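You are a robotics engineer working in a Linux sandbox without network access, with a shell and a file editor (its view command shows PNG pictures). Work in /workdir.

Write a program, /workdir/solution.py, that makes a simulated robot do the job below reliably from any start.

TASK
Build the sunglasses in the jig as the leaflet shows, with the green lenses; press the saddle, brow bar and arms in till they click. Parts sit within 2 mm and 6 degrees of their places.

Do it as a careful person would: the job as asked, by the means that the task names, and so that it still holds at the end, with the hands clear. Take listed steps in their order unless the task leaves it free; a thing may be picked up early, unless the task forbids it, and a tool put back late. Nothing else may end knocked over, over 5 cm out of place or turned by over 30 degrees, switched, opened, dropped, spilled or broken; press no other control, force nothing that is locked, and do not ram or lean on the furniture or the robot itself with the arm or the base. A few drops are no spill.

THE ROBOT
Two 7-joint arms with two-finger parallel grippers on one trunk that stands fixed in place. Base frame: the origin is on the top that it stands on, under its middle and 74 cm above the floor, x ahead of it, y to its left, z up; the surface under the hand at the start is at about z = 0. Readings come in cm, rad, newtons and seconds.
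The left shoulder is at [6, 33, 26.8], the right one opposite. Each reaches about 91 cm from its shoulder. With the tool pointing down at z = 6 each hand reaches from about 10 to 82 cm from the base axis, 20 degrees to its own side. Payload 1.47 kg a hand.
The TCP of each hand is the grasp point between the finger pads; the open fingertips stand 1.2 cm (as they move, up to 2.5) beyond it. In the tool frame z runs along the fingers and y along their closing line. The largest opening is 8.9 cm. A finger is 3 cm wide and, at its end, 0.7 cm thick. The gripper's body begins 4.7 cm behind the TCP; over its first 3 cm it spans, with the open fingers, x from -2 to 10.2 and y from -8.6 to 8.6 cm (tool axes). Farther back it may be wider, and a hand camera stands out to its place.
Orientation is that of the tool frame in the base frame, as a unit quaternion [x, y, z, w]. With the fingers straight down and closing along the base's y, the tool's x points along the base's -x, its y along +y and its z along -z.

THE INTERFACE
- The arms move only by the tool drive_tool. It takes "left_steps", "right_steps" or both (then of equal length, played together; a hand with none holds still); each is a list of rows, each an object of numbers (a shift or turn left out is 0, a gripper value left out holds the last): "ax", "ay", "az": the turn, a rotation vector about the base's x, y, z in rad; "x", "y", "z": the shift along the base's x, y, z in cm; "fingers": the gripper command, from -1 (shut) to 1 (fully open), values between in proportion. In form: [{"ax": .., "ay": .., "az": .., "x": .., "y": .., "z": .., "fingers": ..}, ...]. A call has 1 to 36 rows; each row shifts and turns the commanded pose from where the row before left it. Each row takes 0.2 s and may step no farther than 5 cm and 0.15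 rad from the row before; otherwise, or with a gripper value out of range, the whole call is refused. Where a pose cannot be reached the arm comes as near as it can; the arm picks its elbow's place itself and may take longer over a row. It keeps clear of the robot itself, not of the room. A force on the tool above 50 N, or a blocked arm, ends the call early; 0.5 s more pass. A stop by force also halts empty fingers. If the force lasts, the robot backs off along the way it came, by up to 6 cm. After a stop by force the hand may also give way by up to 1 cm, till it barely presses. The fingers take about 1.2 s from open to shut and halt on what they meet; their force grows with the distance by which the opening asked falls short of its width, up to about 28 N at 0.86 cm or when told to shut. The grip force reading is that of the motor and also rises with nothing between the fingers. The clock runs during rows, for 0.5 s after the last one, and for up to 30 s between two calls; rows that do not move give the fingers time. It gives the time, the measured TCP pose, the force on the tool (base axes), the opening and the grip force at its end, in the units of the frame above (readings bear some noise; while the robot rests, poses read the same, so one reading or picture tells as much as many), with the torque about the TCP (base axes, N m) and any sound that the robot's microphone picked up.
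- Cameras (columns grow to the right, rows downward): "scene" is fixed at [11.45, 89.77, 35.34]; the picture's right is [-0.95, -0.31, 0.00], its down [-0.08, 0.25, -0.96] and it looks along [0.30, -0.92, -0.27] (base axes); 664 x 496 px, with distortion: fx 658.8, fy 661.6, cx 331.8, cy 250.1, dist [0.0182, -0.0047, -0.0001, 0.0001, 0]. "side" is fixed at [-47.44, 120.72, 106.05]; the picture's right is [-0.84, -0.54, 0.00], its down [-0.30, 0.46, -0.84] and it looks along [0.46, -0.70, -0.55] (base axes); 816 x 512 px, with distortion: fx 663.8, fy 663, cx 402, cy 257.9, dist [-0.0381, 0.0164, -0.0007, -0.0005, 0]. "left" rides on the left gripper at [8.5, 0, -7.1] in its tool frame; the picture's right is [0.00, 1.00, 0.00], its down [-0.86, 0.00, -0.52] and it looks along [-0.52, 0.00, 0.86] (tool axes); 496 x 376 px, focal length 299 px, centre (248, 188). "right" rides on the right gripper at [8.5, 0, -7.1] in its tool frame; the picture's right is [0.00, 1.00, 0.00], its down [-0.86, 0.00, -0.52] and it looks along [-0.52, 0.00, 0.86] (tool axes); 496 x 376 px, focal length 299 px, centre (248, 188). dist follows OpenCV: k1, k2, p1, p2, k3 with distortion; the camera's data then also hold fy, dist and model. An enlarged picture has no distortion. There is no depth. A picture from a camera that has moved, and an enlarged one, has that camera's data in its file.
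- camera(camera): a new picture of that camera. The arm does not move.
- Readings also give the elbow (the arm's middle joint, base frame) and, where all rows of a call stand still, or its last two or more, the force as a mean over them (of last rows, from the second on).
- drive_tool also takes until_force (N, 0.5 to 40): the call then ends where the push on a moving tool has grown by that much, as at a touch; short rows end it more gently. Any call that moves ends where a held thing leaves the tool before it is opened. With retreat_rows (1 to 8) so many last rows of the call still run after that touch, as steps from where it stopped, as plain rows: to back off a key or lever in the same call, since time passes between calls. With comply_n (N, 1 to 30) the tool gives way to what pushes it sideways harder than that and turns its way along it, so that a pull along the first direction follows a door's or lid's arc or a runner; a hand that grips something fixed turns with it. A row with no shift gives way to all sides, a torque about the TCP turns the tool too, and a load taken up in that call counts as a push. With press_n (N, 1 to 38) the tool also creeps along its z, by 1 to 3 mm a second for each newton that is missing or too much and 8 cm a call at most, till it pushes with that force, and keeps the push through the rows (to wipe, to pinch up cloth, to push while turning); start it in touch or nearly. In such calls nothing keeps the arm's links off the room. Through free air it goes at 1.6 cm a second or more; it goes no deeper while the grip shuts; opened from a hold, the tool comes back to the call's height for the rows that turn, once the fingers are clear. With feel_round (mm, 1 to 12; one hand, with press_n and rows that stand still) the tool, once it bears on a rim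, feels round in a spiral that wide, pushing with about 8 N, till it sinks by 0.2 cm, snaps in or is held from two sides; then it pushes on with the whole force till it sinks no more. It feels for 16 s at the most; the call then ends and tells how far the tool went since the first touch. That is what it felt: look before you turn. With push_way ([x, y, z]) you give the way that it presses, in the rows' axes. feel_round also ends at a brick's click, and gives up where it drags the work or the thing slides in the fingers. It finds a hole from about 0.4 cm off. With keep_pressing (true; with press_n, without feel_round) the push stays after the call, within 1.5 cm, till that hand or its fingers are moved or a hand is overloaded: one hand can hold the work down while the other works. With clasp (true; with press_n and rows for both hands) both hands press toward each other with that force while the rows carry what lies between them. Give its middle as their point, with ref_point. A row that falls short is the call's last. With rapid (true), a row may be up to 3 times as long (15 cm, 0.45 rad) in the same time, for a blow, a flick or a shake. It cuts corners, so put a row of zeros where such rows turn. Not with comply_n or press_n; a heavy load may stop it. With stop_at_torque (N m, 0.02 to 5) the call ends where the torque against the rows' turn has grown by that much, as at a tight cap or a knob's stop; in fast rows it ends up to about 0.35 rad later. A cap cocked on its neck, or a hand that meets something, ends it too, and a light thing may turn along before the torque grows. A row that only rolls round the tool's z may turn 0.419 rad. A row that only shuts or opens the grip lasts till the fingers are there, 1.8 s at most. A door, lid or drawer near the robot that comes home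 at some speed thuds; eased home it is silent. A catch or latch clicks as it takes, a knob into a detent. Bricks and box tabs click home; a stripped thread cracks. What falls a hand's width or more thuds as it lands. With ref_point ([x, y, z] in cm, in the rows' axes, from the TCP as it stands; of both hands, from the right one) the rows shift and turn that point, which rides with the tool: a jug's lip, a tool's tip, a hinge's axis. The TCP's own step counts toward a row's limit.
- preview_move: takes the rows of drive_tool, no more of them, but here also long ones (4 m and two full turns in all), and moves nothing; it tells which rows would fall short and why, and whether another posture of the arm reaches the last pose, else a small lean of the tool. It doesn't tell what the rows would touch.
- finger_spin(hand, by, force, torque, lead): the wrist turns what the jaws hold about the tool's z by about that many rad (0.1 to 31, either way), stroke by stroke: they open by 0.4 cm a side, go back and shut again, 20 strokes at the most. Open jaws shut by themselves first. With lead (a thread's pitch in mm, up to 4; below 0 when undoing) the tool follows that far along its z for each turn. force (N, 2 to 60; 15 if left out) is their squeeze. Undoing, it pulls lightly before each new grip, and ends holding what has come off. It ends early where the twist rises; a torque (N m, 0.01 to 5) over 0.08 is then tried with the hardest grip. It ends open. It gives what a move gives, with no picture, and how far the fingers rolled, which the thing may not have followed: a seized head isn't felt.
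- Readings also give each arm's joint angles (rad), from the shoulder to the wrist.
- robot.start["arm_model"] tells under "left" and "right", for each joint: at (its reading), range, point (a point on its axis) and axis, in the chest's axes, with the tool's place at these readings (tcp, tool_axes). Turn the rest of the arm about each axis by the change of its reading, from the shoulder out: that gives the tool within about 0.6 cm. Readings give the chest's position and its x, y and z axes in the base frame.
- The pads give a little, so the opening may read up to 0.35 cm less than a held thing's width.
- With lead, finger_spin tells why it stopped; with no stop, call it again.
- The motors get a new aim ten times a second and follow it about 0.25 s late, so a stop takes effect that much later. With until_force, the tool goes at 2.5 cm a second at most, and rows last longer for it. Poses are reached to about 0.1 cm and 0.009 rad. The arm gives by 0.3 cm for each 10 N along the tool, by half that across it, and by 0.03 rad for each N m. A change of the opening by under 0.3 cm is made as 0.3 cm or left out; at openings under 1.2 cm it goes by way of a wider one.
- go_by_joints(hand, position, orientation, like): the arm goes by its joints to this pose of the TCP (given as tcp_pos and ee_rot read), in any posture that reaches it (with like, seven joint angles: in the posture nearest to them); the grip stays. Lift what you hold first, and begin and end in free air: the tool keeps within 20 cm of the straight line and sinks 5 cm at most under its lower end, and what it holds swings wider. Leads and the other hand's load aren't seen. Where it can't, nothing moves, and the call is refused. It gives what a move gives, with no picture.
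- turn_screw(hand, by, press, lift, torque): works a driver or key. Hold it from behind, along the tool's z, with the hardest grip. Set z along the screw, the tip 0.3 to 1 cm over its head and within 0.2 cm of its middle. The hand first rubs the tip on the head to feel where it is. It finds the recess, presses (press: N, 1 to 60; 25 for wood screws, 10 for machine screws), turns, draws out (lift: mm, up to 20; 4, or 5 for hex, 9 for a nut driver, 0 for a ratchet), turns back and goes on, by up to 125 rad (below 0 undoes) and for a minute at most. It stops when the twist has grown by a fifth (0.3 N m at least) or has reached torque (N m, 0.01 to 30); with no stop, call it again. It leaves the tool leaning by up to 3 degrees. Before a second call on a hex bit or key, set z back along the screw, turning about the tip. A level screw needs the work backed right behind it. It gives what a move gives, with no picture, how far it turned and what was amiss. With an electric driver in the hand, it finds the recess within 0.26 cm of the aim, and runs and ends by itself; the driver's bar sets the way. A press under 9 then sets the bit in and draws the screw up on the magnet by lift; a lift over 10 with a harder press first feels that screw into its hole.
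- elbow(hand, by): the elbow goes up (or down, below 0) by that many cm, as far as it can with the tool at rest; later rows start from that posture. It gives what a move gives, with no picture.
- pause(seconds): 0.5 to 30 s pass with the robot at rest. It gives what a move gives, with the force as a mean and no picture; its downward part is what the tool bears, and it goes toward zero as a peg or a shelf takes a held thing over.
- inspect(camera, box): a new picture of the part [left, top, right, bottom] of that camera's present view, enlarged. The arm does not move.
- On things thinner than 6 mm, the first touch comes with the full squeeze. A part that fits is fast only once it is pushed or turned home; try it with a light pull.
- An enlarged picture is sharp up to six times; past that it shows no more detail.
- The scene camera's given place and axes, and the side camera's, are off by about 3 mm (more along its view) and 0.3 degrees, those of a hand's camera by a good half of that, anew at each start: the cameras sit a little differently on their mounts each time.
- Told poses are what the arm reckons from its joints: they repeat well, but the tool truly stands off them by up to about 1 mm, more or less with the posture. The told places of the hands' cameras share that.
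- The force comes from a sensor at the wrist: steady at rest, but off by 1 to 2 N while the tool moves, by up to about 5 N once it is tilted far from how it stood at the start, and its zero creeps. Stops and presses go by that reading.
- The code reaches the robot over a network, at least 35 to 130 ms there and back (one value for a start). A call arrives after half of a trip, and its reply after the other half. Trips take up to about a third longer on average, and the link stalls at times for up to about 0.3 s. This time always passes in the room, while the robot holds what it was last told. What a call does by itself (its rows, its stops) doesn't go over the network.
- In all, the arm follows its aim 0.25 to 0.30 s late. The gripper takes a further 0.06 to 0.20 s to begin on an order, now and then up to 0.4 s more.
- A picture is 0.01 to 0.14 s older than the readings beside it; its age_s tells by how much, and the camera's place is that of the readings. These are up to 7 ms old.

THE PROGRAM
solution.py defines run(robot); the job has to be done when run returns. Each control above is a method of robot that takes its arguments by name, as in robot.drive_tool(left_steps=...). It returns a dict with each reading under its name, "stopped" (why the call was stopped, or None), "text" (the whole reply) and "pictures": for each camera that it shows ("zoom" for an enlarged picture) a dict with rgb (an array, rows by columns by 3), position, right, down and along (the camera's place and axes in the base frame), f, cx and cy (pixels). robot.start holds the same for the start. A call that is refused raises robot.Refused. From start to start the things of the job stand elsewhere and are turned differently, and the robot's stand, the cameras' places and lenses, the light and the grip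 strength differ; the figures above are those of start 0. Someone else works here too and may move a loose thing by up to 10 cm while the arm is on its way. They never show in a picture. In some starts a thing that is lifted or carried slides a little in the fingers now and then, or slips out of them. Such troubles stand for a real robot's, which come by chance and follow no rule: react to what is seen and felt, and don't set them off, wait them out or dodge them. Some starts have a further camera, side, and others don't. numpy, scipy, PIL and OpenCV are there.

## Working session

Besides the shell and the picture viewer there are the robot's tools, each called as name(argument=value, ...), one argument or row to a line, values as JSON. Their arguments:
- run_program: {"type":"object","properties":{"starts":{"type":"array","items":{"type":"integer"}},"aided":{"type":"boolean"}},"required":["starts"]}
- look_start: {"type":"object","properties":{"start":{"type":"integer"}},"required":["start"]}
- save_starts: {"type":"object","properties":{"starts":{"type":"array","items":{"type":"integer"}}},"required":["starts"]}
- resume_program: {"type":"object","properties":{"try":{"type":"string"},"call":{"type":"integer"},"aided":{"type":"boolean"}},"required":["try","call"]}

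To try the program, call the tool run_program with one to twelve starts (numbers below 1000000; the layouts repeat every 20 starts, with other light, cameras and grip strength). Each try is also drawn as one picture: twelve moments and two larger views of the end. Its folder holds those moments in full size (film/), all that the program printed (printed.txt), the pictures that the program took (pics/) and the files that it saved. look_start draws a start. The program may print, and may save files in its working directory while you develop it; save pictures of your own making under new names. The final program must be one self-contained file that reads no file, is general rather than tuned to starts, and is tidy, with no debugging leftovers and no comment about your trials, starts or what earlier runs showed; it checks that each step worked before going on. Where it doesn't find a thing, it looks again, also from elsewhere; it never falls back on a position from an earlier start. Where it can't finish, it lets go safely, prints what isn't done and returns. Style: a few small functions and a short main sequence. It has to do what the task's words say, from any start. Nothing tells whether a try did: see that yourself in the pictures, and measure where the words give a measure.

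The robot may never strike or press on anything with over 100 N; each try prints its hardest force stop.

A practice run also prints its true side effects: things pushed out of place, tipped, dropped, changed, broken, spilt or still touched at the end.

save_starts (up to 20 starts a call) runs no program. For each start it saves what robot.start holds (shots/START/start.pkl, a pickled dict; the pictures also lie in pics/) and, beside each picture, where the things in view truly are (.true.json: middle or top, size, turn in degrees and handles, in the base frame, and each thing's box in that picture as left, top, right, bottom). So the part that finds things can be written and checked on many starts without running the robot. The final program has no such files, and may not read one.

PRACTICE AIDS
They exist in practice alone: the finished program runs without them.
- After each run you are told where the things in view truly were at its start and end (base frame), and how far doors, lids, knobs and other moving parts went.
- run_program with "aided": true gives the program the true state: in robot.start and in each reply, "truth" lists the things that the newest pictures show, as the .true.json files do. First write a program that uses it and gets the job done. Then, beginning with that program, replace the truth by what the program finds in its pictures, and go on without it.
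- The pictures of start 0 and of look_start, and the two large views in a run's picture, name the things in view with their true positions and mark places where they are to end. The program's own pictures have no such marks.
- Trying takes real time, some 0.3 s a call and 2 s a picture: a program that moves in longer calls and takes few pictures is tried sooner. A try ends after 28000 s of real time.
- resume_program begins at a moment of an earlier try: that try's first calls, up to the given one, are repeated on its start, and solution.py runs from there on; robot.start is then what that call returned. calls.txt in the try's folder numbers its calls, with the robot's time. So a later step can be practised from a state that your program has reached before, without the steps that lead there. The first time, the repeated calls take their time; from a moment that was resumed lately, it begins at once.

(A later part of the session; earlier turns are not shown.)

```bash
cd /workdir && cat src/g_find.py src/h_grasp.py
```

```text
# ---------------------------------------------------------------- finding things in pictures

ON_TABLE = [1, 1, 0.01, 0.001, 0.001, 0.1]


def find_plate(views, face, size, xs, ys):
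    """The pose of a thing that faces the robot, from how a rectangular face of it stands out from the mat."""
    side = np.linspace(-1, 1, 7)
    ring = np.r_[grid(side, (-1, 1), (0,)), grid((-1, 1), side, (0,))]
    inner, outer = (apply(face, ring * [size[0] / 2 + d, size[1] / 2 + d, 0]) for d in (-0.8, 0.8))
    poses = from_twist(grid(np.arange(*xs), np.arange(*ys), (0,), (0,), (0,), np.radians(np.arange(-132, -47, 4))))
    score = np.zeros(len(poses))
    for view in views:
        mat = cv2.GaussianBlur((view.colours["mat"] - 0.5) * ~view.covered(view.hands), (0, 0), 2)
        score += (view.lookup(mat, apply(poses, outer)) - view.lookup(mat, apply(poses, inner))).mean(1)
    if score.max() < 0.3:
        raise Trouble("the jig, a board or the leaflet was not found")
    return poses[score.argmax()]


def mat_extent(views):
    """How far the mat is seen to reach to the right and ahead: the walls stand no nearer."""
    spots = grid(np.arange(15, 95.0), np.arange(-85, 60.0), (0,)).reshape(80, -1, 3)
    mat = np.max([view.lookup(view.colours["mat"], spots) for view in views], axis=0) > 0.6
    return spots[0, mat.sum(0) > 8, 1].min(), spots[mat.sum(1) > 8, 0, 0].max()


def blobs(view, shape, known):
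    """The places of patches in the shape's colour that no known body explains, those whose length suits best first."""
    mask = (view.colours[shape.colour] > 0.4) & ~view.covered((*view.hands, *known))
    patches = {}
    for share in 0.3, 0.8:
        link = np.ones((int((0.5 + share * shape.radius) * view.scale(view.on_level(view.centre, 2)[0])),) * 2, np.uint8)
        count, labels = cv2.connectedComponents(cv2.dilate(mask.astype(np.uint8), link))
        for label in range(1, count):
            pixels = np.argwhere(mask & (labels == label))[:, ::-1]
            middle, sides, _ = cv2.minAreaRect(view.on_level(pixels, 2)[:, :2].astype(np.float32))
            if len(pixels) > 12:
                patches[middle] = abs(np.log(max(sides) / (1.8 * shape.radius) + 1e-3))
    return [np.r_[middle, 2] for middle in sorted(patches, key=patches.get) if patches[middle] < 0.9]


def coverage(view, body, blockers):
    """The share of the body's visible bulk that shows in its colour."""
    points = apply(body.T, body.shape.points - 0.1 * (body.shape.n1 + body.shape.n2))
    visible = ~hidden(points, view.T[:3, 3], (*blockers, *view.hands)) & view.inside(view.project(points))
    return view.lookup(view.colours[body.shape.colour], points[None])[0, visible].sum() / (visible.sum() + 1)


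def match_silhouettes(views, shape, place, known):
    """Poses of any orientation near the place whose outlines agree with the coloured patches, best first."""
    rng, patches = np.random.default_rng(0), []
    for view in views:
        scale, near = view.scale(place), np.zeros(view.rgb.shape[:2], np.uint8)
        cv2.circle(near, view.project(place).astype(int), int((shape.radius + 2) * scale), 1, -1)
        mask = ((view.colours[shape.colour] > 0.5) & ~view.covered((*view.hands, *known))).astype(np.uint8) * near
        mask = cv2.morphologyEx(mask, cv2.MORPH_OPEN, np.ones((3, 3), np.uint8))
        if mask.sum() < 0.15 * scale ** 2:
            return []
        border = spread(np.argwhere(mask > cv2.erode(mask, None))[:, ::-1].astype(np.float32), 50)
        patches.append((view, scale, border, cv2.distanceTransform(1 - mask, cv2.DIST_L2, 3) / scale))
    model, cap = spread(shape.points, 110), 0.3 * shape.radius

    def misfit(poses):
        total = 0
        for view, scale, border, distance in patches:
            uv = view.project(apply(poses, model)).astype(np.float32)
            nearest = ((uv ** 2).sum(2, keepdims=True) - 2 * uv @ border.T).min(1) + (border ** 2).sum(1)
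            total += np.minimum(sample(distance, uv), cap).mean(1) + np.minimum(np.sqrt(np.abs(nearest)) / scale, cap).mean(1)
        return total

    across = [np.eye(3) - np.outer(ray, ray) for ray in (view.rays(border.mean(0))[0] for view, _, border, _ in patches)]
    centre = np.linalg.solve(sum(across) + 0.01 * np.eye(3), sum(M @ view.T[:3, 3] for M, view in zip(across, views)) + 0.01 * place)
    middle = shift(*model.mean(0))
    poses = shift(*centre) @ from_twist(np.c_[np.zeros((3000, 3)), Rotation.random(3000, 0).as_rotvec()]) @ inv(middle)
    costs = misfit(poses)
    for step, count in zip(np.geomspace(0.25, 0.03, 12), np.geomspace(60, 12, 12).astype(int)):
        best = poses[np.argsort(costs)[:count]]
        moves = rng.normal(0, step, (1000 // count, 1, 6)) * np.r_[[0.4 * shape.radius] * 3, 0.6 * shape.radius / (shape.sweep + 0.3)]
        moves[0] = 0
        trials = best @ middle @ from_twist(moves[:, 0])[:, None] @ inv(middle)
        table = misfit(trials.reshape(-1, 4, 4)).reshape(-1, count)
        poses, costs = trials[table.argmin(0), np.arange(count)], table.min(0)
    return list(poses[np.argsort(costs)[:3]])


def best_fit(views, shape, guesses, blockers, give):
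    """The score and the pose of the best fit to the pictures that one of the guesses leads to."""
    found, reaches = [(0.0, None)], np.geomspace(0.06 + 0.03 * shape.radius, 0.025, 4)
    for T in guesses:
        body = Body(shape, T, give)
        score = support(fit(views, [body], blockers, reaches, [view.slop for view in views]), body)
        score *= ramp(max(coverage(view, body, blockers) for view in views), 0.1, 0.6)
        found.append((score - 0.02 * np.linalg.norm(to_twist(inv(T) @ body.T) / give), body.T))
    return max(found, key=lambda entry: entry[0])


def slip_in_fingers(views, part, tool):
    """The part's pose after the shift and turn between the pads that best puts its colour within its outline."""
    pad, radius = tool @ shift(z=2), part.shape.radius
    steps, swings = np.arange(-1.2, 1.21, 0.12), np.arange(-0.5, 0.5, 0.12 / radius)
    twists = grid(steps, (0,), steps, (0,), swings - swings[np.abs(swings).argmin()], (0,))
    poses = pad @ from_twist(twists) @ inv(pad) @ part.T
    score = -0.05 * np.linalg.norm(twists * [1, 0, 1, 0, 2, 0], axis=1)
    for view in views:
        eye = view.T[:3, 3]
        points, probes, _, out, contour = part.shape.outline(apply(inv(part.T), eye))
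        use = np.flatnonzero(contour & ~hidden(apply(part.T, probes), eye, (part, *view.hands)))
        use = use[::len(use) // 90 + 1]
        if len(use) > 10:
            image = cv2.GaussianBlur(view.colours[part.shape.colour], (0, 0), 0.05 * view.scale(part.T[:3, 3]))
            for side in SIDES:
                score -= side * view.lookup(image, apply(poses, points[use] + 0.1 * side * out[use])).mean(1)
    return poses[score.argmax()]


# ---------------------------------------------------------------- the parts and the ways to hold them

POKE_WIDTH = 1.3
Grasp = collections.namedtuple("Grasp", "T width cost")
Kind = collections.namedtuple("Kind", "shape two_faced span hover entry presses grasps")


def pinch(axis, width, point, tilt, slide=0.0):
    """The tool pose on a part for fingers that close along its axis, with the tips at the point, slid along their width."""
    lean = {"x": turn("x", -tilt) @ turn("z", 90), "y": turn("y", tilt), "z": turn("z", tilt) @ turn("x", -90)}[axis]
    return shift(*point) @ lean @ shift(slide) @ DOWN @ shift(z=-finger_reach(width))


def poke(x, z, lean=0):
    """The tool pose for pressing on a part's top with one fingertip, or when it leans with that tip's corner."""
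    return pinch("y", POKE_WIDTH, (x, -POKE_WIDTH / 2 - 0.375, z), lean, -1.5 * np.sign(lean))


def grasps(axis, width, *rows):
    """Each row holds a cost, then what pinch takes; the camera may be on either side."""
    return [Grasp(pinch(axis, width, *row) @ turn("z", flip), width, cost) for cost, *row in rows for flip in (0, 180)]


FRONT_KIND = Kind(
    FRONT, True, 7.0, (0, 0, 1.0), 0.15, [],
    grasps("y", 0.69, (0, (0, 0, 2), 0), (0.6, (0, 0, 2.75), 0), *[row for s in SIDES for row in (
        (0.3, (s * 0.9, 0, 2), 0), (0.4, (0, 0, 2.2), s * 25), (1.5, (s * 4.5, 0, 1), 0))])
    + grasps("x", 2.35, *[row for s in SIDES for row in (
        (2, (0, -s * 0.25, 3.2), s * 55, s * 1.35), (2, (0, 0, 2.9), s * 40, s * 0.9), (2, (0, 0, 2.9), s * 25, s * 0.9),
        (2, (0, -s * 0.27, 4), s * 90))])
    + grasps("z", 1.1, *[(2, (s * 7.95, y, 3.25), tilt) for s in SIDES for y, tilt in ((-0.27, 0), (0.6, 180))]))
LENS_KIND = Kind(
    LENS, True, 0, (0, 0, 3.7), 0.15, [],
    grasps("y", 0.22, (0, (0, 0, 2.2), 0), (0.5, (0, 0, 2.9), 0), *[(0.6, (0, 0, 2.5), s * 20) for s in SIDES])
    + grasps("x", 4.96, *[(0, (0, -s * 0.09, 2.4), s * 90) for s in SIDES])
    + grasps("z", 3.79, *[(0.5, (s * 0.8, -t * 0.09, 1.9), 90 - t * 90) for s in SIDES for t in SIDES]))
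SADDLE_KIND = Kind(
    SADDLE, False, 0, (0, 0.7, 1.0), 0.33, [poke(0, 0.26, s * 35) for s in SIDES],
    grasps("x", 1.02, (0, (0, 0.55, 0.15), 55), (0.3, (0, 0.5, 0.1), 45, 0.7), (0.5, (0, 0.5, -0.05), 30, 1.35), (0.8, (0, 0.45, -0.3), 10, 1.6),
           (0.6, (0, 0.5, 0.15), 64), (1, (0, 0.3, 0.15), 85))
    + grasps("x", 2.58, *[row for s in SIDES for row in (
        (1, (0, 0.65 - s * 0.19, -2.6), s * 90), (1, (0, 0.65 - s * 0.19, -1.95), s * 60, s * 1.35))])
    + grasps("y", 0.52, *[(1, (s * x, 0.65, z), s * tilt, s * slide) for s in SIDES for x, z, tilt, slide in (
        (0.6, -1.5, 100, 1.5), (0.7, -1.5, 125, 1.2), (0.8, -1.35, 150, 0.6), (0.6, -1.6, 75, 1.5))]))
BROW_KIND = Kind(
    BROW, False, 6.8, (0, 0, 1.3), 0.4, [poke(0, 1.0), poke(6, 1.15), poke(-6, 1.15)],
    grasps("y", 0.7, (0, (0, 0, 0.12), 0), *[row for s in SIDES for row in (
        (0.6, (s * 1.8, 0, 0.12), 0), (0.5, (s * 4, 0, 1.05), s * 145, -s * 1.35))])
    + grasps("z", 1.16, *[(0, (s * 4.4, -t * 0.28, 0.58), 90 - t * 90) for s in SIDES for t in SIDES]))
TEMPLE_KIND = Kind(
    TEMPLE, False, 0, (0, 0, 1.4), 0.38, [poke(1.2, 0.96)],
    grasps("y", 0.44, (0, (1.2, 0, 0.15), 0), (0.2, (0.3, 0, 0.12), -33, 1.35), (0.5, (1.2, 0, 0.6), 0), (2.5, (3.9, 0, 0), 0),
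           (0.5, (6, 0, 0.8), 180))
    + grasps("z", 0.68, *[(0, (x, -t * 0.17, 0.58), 90 - t * 90) for x in (5.5, 7) for t in SIDES]))


class Part:
    """A part of the sunglasses. Its base is what it rests on or is held by, or None while its place is unknown."""

    def __init__(self, name, kind, seat, host):
        self.name, self.kind, self.shape, self.seat, self.host = name, kind, kind.shape, seat, host
        self.base, self.relative, self.clicked, self.done = None, np.eye(4), False, False

    @property
    def T(self):
        return self.base.T @ self.relative if self.base else self.relative

    @property
    def goal(self):
        return self.host.T @ self.seat

    @property
    def hull(self):
        return apply(self.T, self.shape.hull)

    @property
    def held(self):
        return isinstance(self.base, Hand)

    def misplacement(self, lift=(0, 0, 0)):
        """How far the part stands beside and above its seat (cm), or a place lifted from it, and how far it is turned (degrees)."""
        error, ends = inv(self.goal @ shift(*lift)) @ self.T, grid((-self.kind.span, self.kind.span), (0,), (0,))
        moved = apply(error, ends) - ends
        return np.abs(moved[:, :2]).max(), moved[:, 2].max(), np.degrees(np.linalg.norm(to_twist(error)[3:]))

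    def sits(self, height):
        return (np.array(self.misplacement()) < [0.2, height, 6 if self.kind.presses else 3]).all()

    def rest_on(self, base, T):
        self.base, self.relative = base, inv(base.T) @ T if base else T


def tilt_of(tool):
    return np.degrees(np.arccos(np.clip(-tool[2, 2], -1, 1)))


def clearance(tool, width, bodies, limit=0.5):
    """The least distance between the hand at this opening and the bodies, up to the limit."""
    hand = hand_shape(round(width, 1))
    for body in bodies:
        T = inv(tool) @ body.T
        limit = body.shape.gap(apply(inv(T), hand.points), hand.gap(apply(T, body.shape.points), limit))
    return limit


def headroom(tool, width):
    return apply(tool, hand_shape(round(width, 1)).points)[:, 2].min()


def seat_poses(part, hold):
    """The tool poses for a first look, for a close one, and at the seat."""
    hover = part.goal @ shift(*part.kind.hover) @ inv(hold)
    return shift(z=5.5) @ hover, hover, part.goal @ inv(hold)


def seating_cost(hand, part, hold, width):
    """How awkward it is to seat the part when it is held like this, or None where that cannot be done."""
    poses = seat_poses(part, hold)
    if tilt_of(poses[2]) > 66:
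        return None
    obstacles = hand.cell.obstacles(part)
    gap = min(clearance(shift(z=part.kind.entry - 0.05) @ poses[2], w, obstacles) for w in (width, width + 1))
    choice = gap > 0 and choose_posture(hand, poses, hand_balls(width + 1))
    return choice[0] + 3 * max(0.15 - gap, 0) if choice else None


def partners(hand, part, hold, width):
    """The grasps by which the other hand could take the part over and seat it, with their costs."""
    giver = [Body(hand_shape(round(w, 1)), inv(hold)) for w in (width, width + 0.8)]
    for grasp in part.kind.grasps:
        if tilt_of(part.goal @ grasp.T) < 66:
            gap = min(clearance(grasp.T @ shift(z=-back), grasp.width + 1.3, giver) for back in (0, 2))
            cost = seating_cost(hand.other, part, inv(grasp.T), grasp.width) if gap > 0.15 else None
            if cost is not None:
                opposed = max(0.0, -grasp.T[:3, 2] @ hold[2, :3] - 0.3)
                yield grasp.cost + cost + 4 * (0.5 - gap) + 2 * opposed, grasp


def plan_pick(cell, part):
    """The hand, the grasp and the opening by which to pick the part up."""
    obstacles = cell.obstacles(part)

    def judge(hand, grasp, opening):
        tool = part.T @ grasp.T
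        ready, balls = tool @ shift(z=-2), hand_balls(opening)
        gap = min(clearance(T, w, obstacles) for T, w in ((tool, grasp.width), (tool, opening), (ready, opening), (shift(z=2) @ ready, opening)))
        if gap < 0 or headroom(tool, grasp.width) < -0.1 or clearance(tool, opening, [part]) < 0.1:
            return None
        choice = choose_posture(hand, [above(ready, balls), ready, tool], balls)
        if choice is None:
            return None
        onward = seating_cost(hand, part, inv(grasp.T), grasp.width)
        if onward is None:
            onward = 4 + min([cost for cost, _ in partners(hand, part, inv(grasp.T), grasp.width)], default=20)
        return choice[0] + onward + 4 * max(0.15 - gap, 0), (hand, grasp, opening)

    options = [(grasp.cost + tilt_of(part.T @ grasp.T) / 60 + 1.4 - play - hand.sign * part.T[1, 3] / 40, hand, grasp, grasp.width + play)
               for grasp in part.kind.grasps if tilt_of(part.T @ grasp.T) < 52 for hand in cell.hands for play in (1.4, 0.7)]
    best = cheapest(options, judge)
    if best is None:
        raise Trouble(f"there is no room to grip the {part.name}")
    return best[1]


def plan_hand_over(giver, part):
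    """The taker's grasp, and for the giver and the taker each a pose and a posture in which they meet."""
    taker, first = giver.other, inv(part.relative)

    def judge(grasp, meeting):
        held, ready = meeting @ first, meeting @ grasp.T @ shift(z=-9)
        give = choose_posture(giver, [held, held @ shift(z=-7)], present_balls(giver))
        take = give and choose_posture(taker, [ready, meeting @ grasp.T], hand_balls(grasp.width + 1.3),
                                       arm_balls(giver, give[1], present_balls(giver)))
        return take and (give[0] + take[0], (grasp, held, give[1], ready, take[1]))

    options = []
    for cost, grasp in sorted(partners(giver, part, part.relative, giver.width), key=lambda entry: entry[0])[:4]:
        across = unit(giver.sign * (grasp.T[:3, 2] - first[:3, 2]))
        ahead = unit(np.cross(across, -grasp.T[:3, 2] - first[:3, 2] + 1e-3))
        upright = np.eye(4)
        upright[:3, :3] = ahead, across, np.cross(ahead, across)
        for x, z, *angles in grid((27, 35), (16, 22), (-25, 0, 25), (-40, 0, 40), (-35, 0, 35)):
            meeting = shift(x, 0, z) @ turn("xyz", angles) @ upright @ shift(*-grasp.T[:3, 3])
            options.append((cost + np.abs(angles).sum() / 70 + z / 20, grasp, meeting))
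    best = cheapest(options, judge)
```

```bash
cd /workdir && cat src/i_look.py src/j_steps.py
```

```text
# ---------------------------------------------------------------- what the robot knows of its workplace

class Cell:
    """The robot and the things round it."""

    def __init__(self, robot):
        self.robot, self.now, self.clicks = robot, robot.start, 0
        self.hands = [Hand(self, "left"), Hand(self, "right")]
        self.right_wall, self.far_wall, self.leaflet, self.spares = -49, 64, None, []
        self.table, self.jig = Body(None, np.eye(4)), Body(JIG, np.eye(4))
        self.left_board, self.right_board = Body(LEFT_BOARD, np.eye(4)), Body(RIGHT_BOARD, np.eye(4))
        self.front = Part("frame front", FRONT_KIND, shift(0, -6, 1.82), self.jig)
        self.lenses = [Part("green lens", LENS_KIND, turn("z", angle) @ shift(3.425, 0, 0.39), self.front) for angle in (0, 180)]
        self.saddle = Part("nose saddle", SADDLE_KIND, shift(z=3.41), self.front)
        self.brow = Part("brow bar", BROW_KIND, shift(z=3.8), self.front)
        self.temples = [Part("temple arm", TEMPLE_KIND, shift(6.85 * s, 0.875, 3.79) @ turn("z", 90), self.front) for s in SIDES]
        self.parts = [self.front, *self.lenses, self.saddle, self.brow, *self.temples]

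    def ask(self, name, **arguments):
        reply = getattr(self.robot, name)(**arguments)
        self.clicks += bool(re.search("heard:.*(snap|click)", reply["text"]))
        return reply

    def act(self, name, **arguments):
        self.now = self.ask(name, **arguments)
        return self.now["stopped"]

    def grippers(self):
        return [Body(hand_shape(round(hand.width, 1), False), hand.T) for hand in self.hands]

    def other_parts(self, part):
        return [other for other in self.parts + self.spares if other is not part and other.base]

    def obstacles(self, part):
        return [self.jig, self.left_board, self.right_board, *self.other_parts(part)]

    def hand_near(self, place):
        """The hand on that side, with the other one out of its way."""
        hand = self.hands[int(place[1] < self.jig.T[1, 3])]
        park(hand.other)
        rise(hand)
        return hand


def survey(cell):
    """Find the jig, the boards, the leaflet and the walls."""
    park_both(cell)
    views = [hand.picture() for hand in cell.hands]
    jig = find_plate(views, shift(z=1.3), (20, 17), (18, 48), (-16, 22))
    x, y = jig[:2, 3]
    left, right = (find_plate(views, shift(z=1.2), (25, 25), (x - 16, x + 17), ys) for ys in ((y + 18, y + 46), (y - 46, y - 18)))
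    fitted = [Body(JIG, jig, ON_TABLE), Body(LEFT_BOARD, left, ON_TABLE), Body(RIGHT_BOARD, right, ON_TABLE)]
    fit(views, fitted, reaches=(0.6, 0.3, 0.15, 0.08))
    cell.jig.T, cell.left_board.T, cell.right_board.T = (body.T for body in fitted)
    leaflet = find_plate(views, shift(0, 9.65, 13.25) @ turn("x", 53.9), (42, 32.8), (x + 8, x + 28), (y - 14, y + 15))
    cell.leaflet = Body(LEAFLET, leaflet @ turn("z", 90))
    cell.right_wall, cell.far_wall = mat_extent(views)


def calibrate(cell):
    """Find how the hands' cameras sit on their mounts, from pictures of the jig from three sides."""
    views, points = [], apply(cell.jig.T, JIG.hull)
    for hand in cell.hands:
        for heading in 0, -90 * hand.sign, 180:
            go_and_face(hand, points, [heading], 58, 27)
            views.append(hand.zoom(points, 1))
        park(hand)
    fit(views, [Body(JIG, cell.jig.T, ON_TABLE)], (), (0.3, 0.15, 0.08, 0.04, 0.03), [hand.mount for hand in cell.hands])


def stock_take(cell):
    """Note the parts that are kept in holders, and tell the green lenses from the others."""
    cell.brow.rest_on(cell.left_board, cell.left_board.T @ shift(0, 0.5, 2.6))
    for temple, x in zip(cell.temples, (8.2, 2)):
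        temple.rest_on(cell.right_board, cell.right_board.T @ shift(x, -6.48, 3.6) @ turn("z", 90))
    racked = [Body(LENS, cell.right_board.T @ shift(-8.17, y, 1.5)) for y in (-8.85, -3.05, 2.75, 8.55)]
    points = np.concatenate([apply(lens.T, LENS.hull) for lens in racked])
    hand = cell.hand_near(points[0])
    go_and_face(hand, points, facing(cell.right_board.T), 45, 30)
    view = hand.zoom(points, 1)
    racked.sort(key=lambda lens: -coverage(view, lens, [cell.right_board, *racked]))
    cell.spares = [Part("spare lens", LENS_KIND, None, None) for _ in racked[2:]]
    for part, lens in zip(cell.lenses + cell.spares, racked):
        part.rest_on(cell.right_board, lens.T)


def facing(T):
    """The two headings along the pose's y axis."""
    heading = np.degrees(np.arctan2(T[1, 1], T[0, 1]))
    return [heading, heading + 180]


def recognise(cell, part, views, place, guesses, either_way):
    """The part's pose in the pictures, from one of the guesses or in any orientation near the place; None if it is not there."""
    obstacles, loose = cell.obstacles(part), [0.5] * 3 + [0.2] * 3

    def both_ways(poses):
        return [T @ turn("z", angle) for T in poses for angle in (0, 180)]

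    score, T = best_fit(views, part.shape, both_ways(guesses) if either_way else guesses, obstacles, [0.3] * 3 + [0.05] * 3)
    if score < 0.5:
        guesses = match_silhouettes(views, part.shape, place, cell.other_parts(part))
        score, T = max((score + 0.05, T), best_fit(views, part.shape, both_ways(guesses), obstacles, loose), key=lambda entry: entry[0])
    return T if score > 0.4 else None


def close_views(cell, part, points, headings):
    """Pictures of the points from two sides."""
    hand, obstacles = cell.hand_near(points.mean(0)), cell.obstacles(part)
    heading = go_and_face(hand, points, headings, 50, 21, obstacles)
    first = hand.zoom(points, 1.5)
    go_and_face(hand, points, [heading - 70, heading + 70], 50, 21, obstacles)
    return [first, hand.zoom(points, 1.5)]


def look_closely(cell, part, points, guesses):
    """Tells whether the part was found at the points."""
    views = close_views(cell, part, points, facing(guesses[0]) if guesses else [0])
    T = recognise(cell, part, views, (points.min(0) + points.max(0)) / 2, guesses, part.kind.two_faced)
    if T is not None:
        part.rest_on(part.base or cell.table, T)
    return T is not None


def likely_places(cell, part):
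    """Places that show the part's colour, in pictures from more and more sides."""
    areas = sorted((cell.left_board, cell.jig, cell.right_board), key=lambda area: np.linalg.norm(area.T[:2, 3] - part.T[:2, 3]))
    for heading, area in itertools.product((0, 90, 270, 180), areas):
        hand = cell.hand_near(area.T[:3, 3] - [0, np.sin(np.radians(heading)), 0])
        go_and_face(hand, apply(area.T, area.shape.hull), [heading], 68, 36)
        yield from blobs(hand.picture(), part.shape, [cell.leaflet, *cell.other_parts(part)])[:2]


def locate(cell, part):
    """Find the part where it was left, or else search the table for it."""
    if part.base is None and np.linalg.norm(part.misplacement()[:2]) < 5:
        part.rest_on(part.host, part.goal)
    if part.base and look_closely(cell, part, part.hull, [part.T]):
        return
    part.rest_on(None, part.T)
    for place in likely_places(cell, part):
        if look_closely(cell, part, place + grid(SIDES, SIDES, (-0.2, 0.2)) * 0.8 * part.shape.radius, []):
            return
    raise Trouble(f"the {part.name} was not found")


def measure(cell, part, first=False, views=None):
    """Find the part in the fingers or at its seat, together with what it goes into."""
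    views = views or [hand.zoom(part.hull, 4 if first else 2) for hand in cell.hands]
    guesses = [part.T, slip_in_fingers(views, part, part.base.T)] if part.held else [part.T]
    T = recognise(cell, part, views, apply(part.T, part.shape.middle), guesses, first and part.kind.two_faced)
    if T is None:
        raise Trouble(f"the {part.name} is not seen where it should be")
    body, built = Body(part.shape, T, [0.1] * 3 + [0.02] * 3), [other for other in cell.parts if other.done and other is not cell.front]
    hosts = {host: Body(host.shape, host.T, [0.07] * 3 + [0.005] * 3) for host in (cell.jig, part.host)}
    sightings = fit(views, [body, *hosts.values()], built, (0.12, 0.06, 0.04, 0.025), [view.slop for view in views])
    if support(sightings, hosts[part.host], max) < 0.35:
        raise Trouble(f"the seat of the {part.name} is not seen where it should be")
    cell.jig.T = hosts[cell.jig].T
    if part is not cell.front:
        cell.front.rest_on(cell.jig, hosts[cell.front].T)
    part.rest_on(part.base, body.T)


# ---------------------------------------------------------------- the steps

def close_on(hand, part, grasp):
    """Shut the fingers and check that they have the part."""
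    hand.grip(0)
    if not max(0.1, grasp.width - 0.4) < hand.width < grasp.width + 0.3:
        hand.grip(grasp.width + 1.4)
        hand.move(hand.aim @ shift(z=-2), 1)
        raise Trouble(f"the fingers missed the {part.name}")
    offset = inv(hand.T) @ part.T @ grasp.T
    part.rest_on(hand, hand.T @ shift(offset[0, 3], 0, offset[2, 3]) @ inv(grasp.T))


def let_go(hand, part, base, back=2):
    part.rest_on(base, part.T)
    hand.grip(hand.width + 0.9)
    hand.move(hand.aim @ shift(z=-back), 1)


def pick(cell, part):
    hand, grasp, opening = plan_pick(cell, part)
    tool = part.T @ grasp.T
    ready = tool @ shift(z=-2)
    park(hand.other)
    hand.grip(opening)
    travel(hand, above(ready, hand_balls(opening)), ready, tool)
    blocked = hand.move(ready, 1.5, until_force=6)
    if blocked or coverage(hand.zoom(part.hull, 1), part, cell.obstacles(part)) < 0.3:
        raise Trouble(f"the {part.name} is no longer where it was seen")
    if hand.move(tool, 0.3, until_force=4) and np.linalg.norm(hand.T[:3, 3] - tool[:3, 3]) > 0.35:
        raise Trouble(f"the fingers met something on their way to the {part.name}")
    close_on(hand, part, grasp)
    hand.move(shift(z=1.5) @ hand.aim, 0.5)
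    rise(hand)


def put_down(cell, part):
    """Lay the part on a free spot of the table."""
    hand, balls, obstacles = part.base, present_balls(part.base), cell.obstacles(part)

    def judge(T):
        free = min(body.shape.gap(apply(inv(body.T), T[:3, 3:].T * [1, 1, 0]), 20) for body in obstacles) > part.shape.radius / 2 + 1.5
        choice = free and clearance(T, hand.width + 1, obstacles) > 0.3 and choose_posture(hand, [above(T, balls), T], balls)
        return choice and (choice[0], T)

    lowest = min(apply(DOWN @ part.relative, part.shape.hull)[:, 2].min(), headroom(DOWN, hand.width))
    options = [(np.hypot(x - 30, y) / 20, shift(x, y, -lowest) @ turn("z", yaw) @ DOWN)
               for x, y, yaw in grid(np.arange(18, 56, 2), np.arange(-36, 44, 2), (0, 90 * hand.sign))]
    best = cheapest(options, judge)
    if best is None:
        raise Trouble(f"there is no room to lay the {part.name} down")
    park(hand.other)
    travel(hand, above(best[1], balls), best[1])
    hand.move(shift(z=-0.3) @ best[1], 0.5, until_force=3)
    let_go(hand, part, cell.table)
    rise(hand)


def hand_over(cell, part):
    """Pass the part to the other hand, in a grasp that suits its seat."""
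    giver, taker = part.base, part.base.other
    plan = plan_hand_over(giver, part)
    if plan is None:
        put_down(cell, part)
        raise Trouble(f"the {part.name} could not be gripped in a way that suits its seat")
    grasp, held, giver_posture, ready, taker_posture = plan
    park(taker)
    travel(giver, held, q=giver_posture)
    taker.grip(grasp.width + 1.3)
    travel(taker, ready, q=taker_posture)
    measure(cell, part, first=True)
    if clearance(part.T @ grasp.T, taker.width, [cell.grippers()[giver.sign < 0]]) < 0.05:
        raise Trouble(f"the {part.name} has shifted in the fingers")
    taker.move(part.T @ grasp.T @ shift(z=-3), 1.5)
    measure(cell, part)
    taker.move(part.T @ grasp.T, 0.3, until_force=4)
    close_on(taker, part, grasp)
    giver.grip(giver.width + 0.8)
    giver.move(giver.aim @ shift(z=-7), 1)
    park(giver)


def carry(cell, part):
    """Bring the part over its seat in a grasp that suits it, with the other hand's camera watching."""
    for _ in range(4):
        hand = part.base
        if seating_cost(hand, part, part.relative, hand.width) is None:
            hand_over(cell, part)
            continue
        park(hand.other)
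        travel(hand, *seat_poses(part, part.relative))
        low = apply(part.goal @ shift(*part.kind.hover), part.shape.hull)
        lowered = Body(hand_shape(round(hand.width, 1)), seat_poses(part, part.relative)[1])
        go_and_face(hand.other, low, facing(hand.T), 25, 23, [lowered, *cell.obstacles(part)], sink=6)
        measure(cell, part, first=True)
        if part.misplacement()[2] < 25 and seating_cost(hand, part, part.relative, hand.width) is not None:
            return
    raise Trouble(f"the {part.name} could not be brought to its seat")


def line_up(cell, part):
    """Hold the part just over its seat, as the pictures show it."""
    hand = part.base
    hand.move(shift(z=1) @ seat_poses(part, part.relative)[1], 1.5)
    for _ in range(3):
        hover = seat_poses(part, part.relative)[1]
        hand.move(hover, 0.5, until_force=4)
        measure(cell, part)
        if (np.array(part.misplacement(part.kind.hover)) < [0.2, 0.3, 2.5]).all():
            break
    over = shift(z=part.kind.hover[2]) @ seat_poses(part, part.relative)[2]
    hand.move(over, 0.5)
    hand.settle(over, apply(over @ part.relative, grid((-part.kind.span, part.kind.span), (0,), (0,))))


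def insert(cell, part):
    """Lower the part into its seat, feeling for the way in where it meets a rim, and let go of it."""
    hand, depth = part.base, part.kind.hover[2] + 0.15
    for attempt in range(4):
        line_up(cell, part)
        clicks = cell.clicks
        hand.move(shift(z=-depth) @ hand.aim, 0.3, until_force=3)
        if part.misplacement()[1] > part.kind.entry:
            hand.push(6, 10)
            if attempt and part.misplacement()[1] > part.kind.entry:
                hand.push(10, 3, feel_round=2)
            hand.ease_off()
        part.clicked = cell.clicks > clicks
        if not part.clicked:
            measure(cell, part)
        if part.clicked or part.sits(part.kind.entry):
            let_go(hand, part, part.host)
            return rise(hand)
        hand.move(shift(z=depth - part.misplacement()[1]) @ hand.aim, 0.5)
    raise Trouble(f"the {part.name} does not go into its seat")


def press(cell, part, spot):
    """Press on a spot of the part, harder and harder till it clicks."""
    balls, clicks = hand_balls(POKE_WIDTH), cell.clicks

    def judge(hand, T):
        choice = choose_posture(hand, [above(T, balls), T], balls)
        return choice and (choice[0], (hand, T))

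    best = cheapest([(0, hand, part.goal @ spot @ turn("z", flip)) for hand in cell.hands for flip in (0, 180)], judge)
    if best:
        hand, T = best[1]
        park(hand.other)
        hand.grip(POKE_WIDTH)
        travel(hand, above(T, balls), T)
        hand.move(shift(z=part.kind.entry + 0.3) @ T, 1)
        hand.settle(shift(z=part.kind.entry + 0.3) @ T, T[:3, 3])
        for force in 15, 26, 38:
            if cell.clicks == clicks:
                hand.push(force, 8)
        hand.ease_off()
        part.clicked |= cell.clicks > clicks
        rise(hand)


def press_home(cell, part):
    """Press the part down till it has clicked and is seen to lie flush."""
    for spot in part.kind.presses:
        if not part.clicked or part.misplacement()[1] > 0.12:
            press(cell, part, spot)
        measure(cell, part, views=close_views(cell, part, part.hull, facing(part.T)))
        if part.clicked and part.sits(0.12):
            return
        if not part.clicked and not part.sits(part.kind.entry):
            break
    if not part.clicked and not part.sits(0.05):
        raise Trouble(f"the {part.name} did not click")


def fit_part(cell, part):
    if not part.held and not part.clicked:
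        locate(cell, part)
        if not part.sits(part.kind.entry):
            pick(cell, part)
    if part.held:
        carry(cell, part)
        insert(cell, part)
        if not part.kind.presses:
            measure(cell, part)
    if part.kind.presses:
        press_home(cell, part)
    elif not part.sits(part.kind.entry):
        raise Trouble(f"the {part.name} does not sit in its place")


def clear_away(cell):
    for hand in cell.hands:
        if hand.part:
            put_down(cell, hand.part)
    park_both(cell)


def persist(cell, step, *arguments, tries=6):
    """Do the step; after trouble get the hands clear, look at the table anew and try again."""
    for attempt in range(tries):
        try:
            if attempt:
                survey(cell)
            return step(cell, *arguments)
        except (Trouble, cell.robot.Refused) as trouble:
            print("Trouble:", trouble)
    raise Trouble("too many tries")


def run(robot):
    cell = Cell(robot)
    try:
        for step in survey, calibrate, survey, stock_take:
            persist(cell, step, tries=3)
        for part in cell.front, cell.saddle:
            part.rest_on(None, cell.left_board.T)
            persist(cell, locate, part, tries=2)
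        for part in cell.parts:
            persist(cell, fit_part, part)
            part.rest_on(part.host, part.T if part is cell.front else part.goal)
            part.done = True
    except Trouble:
        print("Not done:", ", ".join(part.name for part in cell.parts if not part.done))
    with contextlib.suppress(Trouble):
        persist(cell, clear_away, tries=3)
```

```bash
cd /workdir && cat hook.py build.py pr.sh three.txt pl.sh t_plan.py off.py
```

```text
# ================================================================ DEV HOOK
import pickle, time, os, traceback
np.set_printoptions(precision=2, suppress=True, linewidth=200)
_state = dict(n=0, cell=None, t0=time.time(), depth=0, calls=0)
def tw(T):
    v = to_twist(T); return np.r_[v[:3], np.degrees(v[3:])]
def log(*a):
    c = _state['cell']; print('%5.0f/%4.0f #%d' % (c.now['time'], time.time() - _state['t0'], _state['calls']), ' ' * _state['depth'], *a, flush=True)
def draw(view, bodies, blockers=(), k=1.5):
    im = cv2.resize(view.rgb[..., ::-1], None, fx=k, fy=k, interpolation=cv2.INTER_CUBIC)
    for b in bodies:
        s = Sighting(view, b, (*bodies, *blockers), 0.02)
        if not len(s.points): continue
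        for uv, n, c in zip(s.uv, s.normal, s.contour):
            t = n[::-1] * [1, -1]; p = (uv + .5) * k - .5
            cv2.line(im, tuple(np.round((p - 1.5 * t) * 16).astype(int)), tuple(np.round((p + 1.5 * t) * 16).astype(int)), (0, 255, 0) if c else (255, 255, 0), 1, cv2.LINE_AA, 4)
    return im[::-1, ::-1].copy()
class _Robot:
    def __init__(s, r): s.r = r; s.start = r.start; s.Refused = r.Refused
    def __getattr__(s, name):
        def f(**a):
            try: out = getattr(s.r, name)(**a)
            except s.r.Refused as e:
                log('REFUSED', name, str(e)[:60], *([np.array(_state['cell'].now[a['hand'] + '_tcp_pos']), np.array(_state['cell'].now[a['hand'] + '_joint angles']), '->', np.array(a['position']), np.array(a['like'])] if 'like' in a else [])); raise
            _state['calls'] += 1
            if name not in ('camera', 'inspect'):
                extra = [l for l in out['text'].split('\n') if l and not re.match(r'(left|right|chest|time|hardest|stops so)', l)]
                if extra or 'press_n' in a:
                    sd = a.get('hand') or ('left' if 'left_steps' in a else 'right')
                    log('>>', name, {k: v for k, v in a.items() if k in ('press_n', 'until_force', 'feel_round')}, ' | '.join(extra).replace('the commanded pose', 'cp').replace('the force on the tool changed by as much as was asked', 'FORCE')[:170], np.array(out[sd + '_tcp_pos']), np.array(out[sd + '_ft_force']))
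            return out
        return f
def _trace(name, after=None):
    f = globals()[name]
    def g(*a, **k):
        part = next((x for x in a if isinstance(x, Part)), None)
        log(name, part.name if part else ''); _state['depth'] += 1
        try: r = f(*a, **k)
        finally: _state['depth'] -= 1
        if after: after(r, *a, **k)
        return r
    globals()[name] = g
def _gname(part, g): return 'grasp %d w%.2f' % ([x is g for x in part.kind.grasps].index(True), g.width)
_trace('survey', lambda r, c: log(' jig', tw(c.jig.T)[[0, 1, 5]], 'L', tw(c.left_board.T)[[0, 1, 5]], 'R', tw(c.right_board.T)[[0, 1, 5]], 'leaf', tw(c.leaflet.T)[[0, 1, 5]], c.right_wall, c.far_wall))
_trace('calibrate', lambda r, c: log(' mounts', *[tw(h.mount.T) for h in c.hands]))
_trace('stock_take', lambda r, c: log(' green', [round(l.relative[1, 3], 1) for l in c.lenses]))
_trace('plan_pick', lambda r, c, p: log(' ', r[0].side, _gname(p, r[1]), 'open %.2f tilt %.0f' % (r[2], tilt_of(p.T @ r[1].T))))
_trace('plan_hand_over', lambda r, g, p: log(' ', r and (_gname(p, r[0]), r[1][:3, 3], r[1][:3, 2], r[3][:3, 2])))
_trace('close_on', lambda r, h, p, g: log('  width', h.width))
for _n in 'locate hand_over put_down carry insert press let_go'.split(): _trace(_n)
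_best_fit, _recognise, _measure, _go_and_face, _settle, _coverage, _fit_part = best_fit, recognise, measure, go_and_face, Hand.settle, coverage, fit_part
def best_fit(*a):
    r = _best_fit(*a); _state['scores'].append(round(float(r[0]), 2)); return r
def _save(tag, views, bodies, blockers):
    _state['n'] += 1; name = 'd%03d_%s' % (_state['n'], tag)
    cv2.imwrite(name + '.jpg', np.hstack([draw(v, bodies, blockers) for v in views]), [1, 85]); return name
def recognise(cell, part, views, place, guesses, either):
    _state['scores'] = []; _state['views'] = views
    T = _recognise(cell, part, views, place, guesses, either)
    if not _state.get('measuring') or T is None:
        name = _save(part.name.split()[-1], views, [Body(part.shape, T)] if T is not None else [Body(part.shape, g) for g in guesses[:1]], cell.obstacles(part))
        log('seen', name, _state['scores'], 'NONE' if T is None else (apply(T, part.shape.middle), 'low %.2f' % apply(T, part.shape.points)[:, 2].min(), tw(inv(part.T) @ T) if guesses else ''))
    return T
_fit = fit
def fit(views, bodies, *a, **k):
    r = _fit(views, bodies, *a, **k)
    if _state.get('measuring') and len(bodies) > 1:
        def sup(s):
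            gap, weight, _, _ = s.pull(0.03)
            return '%.2f/%d' % ((weight / (1 + (gap / max(0.025 * s.scale, 1)) ** 2))[s.contour].sum() / (s.contour.sum() + 1e-9), s.contour.sum())
        _state['host'] = ' | '.join(' '.join(sup(s) for s in r if s.body is b) for b in bodies[1:])
    return r
def measure(cell, part, first=False, views=None):
    before, jig = part.T, cell.jig.T; _state['measuring'] = True
    try: _measure(cell, part, first, views)
    finally: _state['measuring'] = False
    name = _save(part.name.split()[-1], _state['views'], [part, *{cell.jig, part.host}], [p for p in cell.parts if p.done])
    log('meas', name, _state['scores'], 'moved', tw(inv(before) @ part.T), 'vs seat', tw(inv(part.goal) @ part.T), 'jig', tw(inv(jig) @ cell.jig.T)[[0, 1, 2, 5]], _state.get('host'))
def go_and_face(hand, points, headings, *a, **k):
    r = _go_and_face(hand, points, headings, *a, **k)
    if k.get('sink'): log('observer', hand.side, np.round(headings), r, 'tilt %.0f' % tilt_of(hand.T))
    return r
def _settle2(s, goal, point):
    n = _state['calls']; _settle(s, goal, point); log('settle', _state['calls'] - n, (apply(s.T @ inv(goal), point) - point)[0])
Hand.settle = _settle2
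def coverage(view, body, blockers):
    r = _coverage(view, body, blockers)
    if isinstance(body, Part): log('coverage %.2f' % r, _save('ready', [view], [body], blockers))
    return r
def _dump(cell, name):
    r, cell.robot, now, cell.now = cell.robot, None, cell.now, None
    idx = {id(x): i for i, x in enumerate(_things(cell))}
    pickle.dump(dict(T=[b.T for b in _things(cell)[:4]] + [cell.leaflet.T], walls=(cell.right_wall, cell.far_wall), mounts=[h.mount.T for h in cell.hands],
                     aims=[h.aim for h in cell.hands], parts=[(idx.get(id(p.base)), p.relative, p.clicked, p.done) for p in cell.parts + cell.spares]), open(name, 'wb'))
    cell.robot, cell.now = r, now
def _things(c): return [c.table, c.jig, c.left_board, c.right_board, *c.hands, *c.parts]
def _load(cell, name):
    d = pickle.load(open(name, 'rb'))
    for b, T in zip(_things(cell)[:4], d['T']): b.T = T
    cell.leaflet = Body(LEAFLET, d['T'][4]); cell.right_wall, cell.far_wall = d['walls']
    cell.spares = [Part('spare lens', LENS_KIND, None, None) for _ in range(2)]
    for h, m, a in zip(cell.hands, d['mounts'], d['aims']): h.mount.T = m; h.aim = a
    for p, (b, rel, cl, dn) in zip(cell.parts + cell.spares, d['parts']): p.base, p.relative, p.clicked, p.done = None if b is None else _things(cell)[b], rel, cl, dn
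def fit_part(cell, part):
    _dump(cell, 'state%d.pkl' % _state['calls']); log('=====', part.name, 'state', _state['calls'])
    try: return _fit_part(cell, part)
    except Trouble as e:
        log('!!!!! TROUBLE', e); raise
_Cell, _run = Cell, run
class Cell(_Cell):
    def __init__(s, robot):
        robot = _Robot(robot)
        if 'arm_model' not in robot.start: robot.start = dict(robot.start, arm_model=pickle.load(open('/workdir/shots/0/start.pkl', 'rb'))['arm_model'])
        _Cell.__init__(s, robot); _state['cell'] = s
def run(robot):
    try:
        if robot.start['time'] == 0 or not RESUME: return _run(robot)
        cell = Cell(robot); _load(cell, '/workdir/runs/%s/state%d.pkl' % RESUME[:2]); _state['calls'] = RESUME[1]
        for part in [p for p in cell.parts if not p.done][:RESUME[2]]:
            persist(cell, fit_part, part, tries=TRIES)
            part.rest_on(part.host, part.T if part is cell.front else part.goal); part.done = True
        park_both(cell)
    except Exception:
        traceback.print_exc(file=__import__('sys').stdout)
    finally:
        log('END', [int(p.done) for p in _state['cell'].parts])
RESUME, TRIES = None, 3
import glob,sys
s=''.join(open(f).read() for f in sorted(glob.glob('/workdir/src/[a-z]_*.py')))
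if len(sys.argv)>1:
    s+=open('/workdir/hook.py').read()+''.join(a+'\n' for a in sys.argv[2:])
open('/workdir/solution.py','w').write(s); compile(s,'solution.py','exec'); print(len(s.split('\n')),'lines')
#!/bin/bash
# pr.sh run [from] [to] : condensed log
f=$(ls -d runs/$1* | head -1)/printed.txt
sed -n "${2:-1},${3:-9999}p" $f | sed -e 's/; cp now lies on the row.s line, as far along as the tool got//' -e 's/drive_tool //' -e 's/  */ /g' -e 's/\[ /[/g' -e 's/np.float64//g' | grep -vE "^ ?[0-9/ ]+ #[0-9]+ (let_go|close_on|plan_pick|carry|insert|locate) " | cut -c1-${W:-230}
_p=persist
def persist(cell,step,*a,tries=6): return _p(cell,step,*a,tries=min(tries,4))
export OMP_NUM_THREADS=1 OPENBLAS_NUM_THREADS=1
(python t_plan.py 0 1 2 3 4 5 6 7 8 9 > v/p1.txt 2>&1 & python t_plan.py 10 11 12 13 14 15 16 17 18 19 > v/p2.txt 2>&1; wait); cat v/p1.txt v/p2.txt | sed 's/ o1.4//g; s/ t0//g; s/ t40 M//g; s/ obs 180(0)//g; s/ obs 264(90)//g;s/ [0-2]s//g'
from off import *
import off
def gname(p,g): return 'g%d'%[x is g for x in p.kind.grasps].index(True)
off.coverage=lambda *a:1
Hand.zoom=lambda *a:None
notes=[]
def fake_measure(c,p,first=False,views=None):
    if first: notes.append('M')
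off.measure=fake_measure
def wrap(name,f2):
    f=getattr(off,name)
    def g(*a,**k):
        r=f(*a,**k); f2(r,*a,**k); return r
    setattr(off,name,g)
wrap('plan_pick',lambda r,c,p:(notes.append('%s %s o%.1f t%.0f'%(r[0].side[0],gname(p,r[1]),r[2]-r[1].width,tilt_of(p.T@r[1].T))),c.robot.hold.update({r[0].side:r[1].width})))
wrap('plan_hand_over',lambda r,g,p:(notes.append('HO '+(gname(p,r[0]) if r else 'none')),r and g.cell.robot.hold.update({g.other.side:r[0].width})))
wrap('go_and_face',lambda r,h,pts,hd,*a,**k:k.get('sink') and notes.append('obs %d(%d) t%.0f'%(r,hd[0]%180,tilt_of(h.T))))
wrap('let_go',lambda r,h,*a:h.cell.robot.hold.clear())
off.recognise=lambda c,p,*a:p.T
def one(c,p):
    notes.clear(); t=time.time(); j=c.robot.jumps
    try:
        for k in range(3):
            try:
                if not p.held: off.look_closely(c,p,p.hull,[p.T]); off.pick(c,p)
                off.carry(c,p); break
            except Trouble as e:
                notes.append('(%s %s)'%(str(e)[-22:],p.T[:2,3].round()))
                if k==2: raise
                park_both(c)
        h=p.base; h.move(seat_poses(p,p.relative)[2]); off.let_go(h,p,p.host); rise(h)
        if p.kind.presses:
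            j0=c.robot.jumps; off.press(c,p,p.kind.presses[0]); notes.append('' if c.robot.jumps>j0 else '!!!nopress'); off.close_views(c,p,p.hull,facing(p.T))
    except Trouble as e: notes.append('!!!!!!'+str(e)); c.robot.hold.clear()
    p.rest_on(p.host,p.goal); p.done=True
    return '%s: %s j%d %.0fs'%(p.name.split()[-1],' '.join(notes),c.robot.jumps-j,time.time()-t)
if __name__=='__main__':
  for n in map(int,sys.argv[1:]):
    c=world(n); park_both(c)
    print(n,' | '.join(one(c,p) for p in c.parts),flush=True)
"""offline planner harness: kinematic robot, true poses"""
import glob,pickle,time,sys,types
for f in sorted(glob.glob('/workdir/src/[a-z]_*.py')): exec(compile(open(f).read(),f,'exec'))
from tr import truth
np.set_printoptions(precision=2,suppress=True,linewidth=200)
def tw(T):
    v=to_twist(T); return np.r_[v[:3],np.degrees(v[3:])]
def pose(t): return shift(*t['centre'][:2])@turn('z',t['yaw'])
class Refused(Exception): pass
class Fake:
    Refused=Refused
    def __init__(s,n):
        s.start=pickle.load(open(f'/workdir/shots/{n%20}/start.pkl','rb')); s.start.pop('pictures'); s.start['text']=''; s.now=dict(s.start); s.jumps=0
    def put(s,side,T,q):
        s.now=dict(s.now); s.now[side+'_tcp_pos']=T[:3,3]; s.now[side+'_ee_rot']=Rotation.from_matrix(T[:3,:3]).as_quat(); s.now[side+'_joint angles']=q
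    def go_by_joints(s,hand,position,orientation,like):
        T=shift(*position); T[:3,:3]=Rotation.from_quat(orientation).as_matrix(); s.put(hand,T,np.array(like)); s.jumps+=1; return s.now
    def drive_tool(s,**a):
        side='left' if 'left_steps' in a else 'right'; h=s.cell.hands[side=='right']; T=h.T; q=h.joints
        for r in a[side+'_steps']:
            p=T[:3,3]+[r['x'],r['y'],r['z']]; T=from_twist([0,0,0,r['ax'],r['ay'],r['az']])@T; T[:3,3]=p
            q,ok=h.chain.solve(T,q); q=q[0]
            if not ok[0]: print('   !! unreachable row',side)
            if 'fingers' in r: s.now=dict(s.now); s.now[side+'_width']=max((r['fingers']+1)*WIDE_OPEN/2,getattr(s,'hold',{}).get(side,0))
        s.put(side,T,q); return s.now
def world(n):
    r=Fake(n); c=Cell(r); r.cell=c; r.hold={}; T={t['name']:t for t in truth(n)}
    c.jig.T=pose(T['frame jig']); c.left_board.T=pose(T['left sunglasses parts board']); c.right_board.T=pose(T['right sunglasses parts board'])
    c.leaflet=Body(LEAFLET,pose(T['sunglasses leaflet'])@turn('z',90)@shift(-9.65)); c.right_wall=c.jig.T[1,3]-59.5; c.far_wall=c.jig.T[0,3]+38
    c.brow.rest_on(c.left_board,c.left_board.T@shift(0,.5,2.6))
    for t,x in zip(c.temples,(8.2,2)): t.rest_on(c.right_board,c.right_board.T@shift(x,-6.48,3.6)@turn('z',90))
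    c.spares=[Part('spare',LENS_KIND,None,None) for _ in 'ab']
    for p,y in zip(c.lenses+c.spares,(-8.85,2.75,-3.05,8.55)): p.rest_on(c.right_board,c.right_board.T@shift(-8.17,y,1.5))
    for p in c.front,c.saddle:
        t=T[p.name]; P=pickle.load(open('/workdir/v/poses.pkl','rb')).get((n%20,p.name))
        if P is None: P=shift(*t['centre'])@turn('z',t['yaw'])@turn('x',t['tilt'])@shift(*-p.shape.middle)
        p.rest_on(c.table,P)
    return c
```

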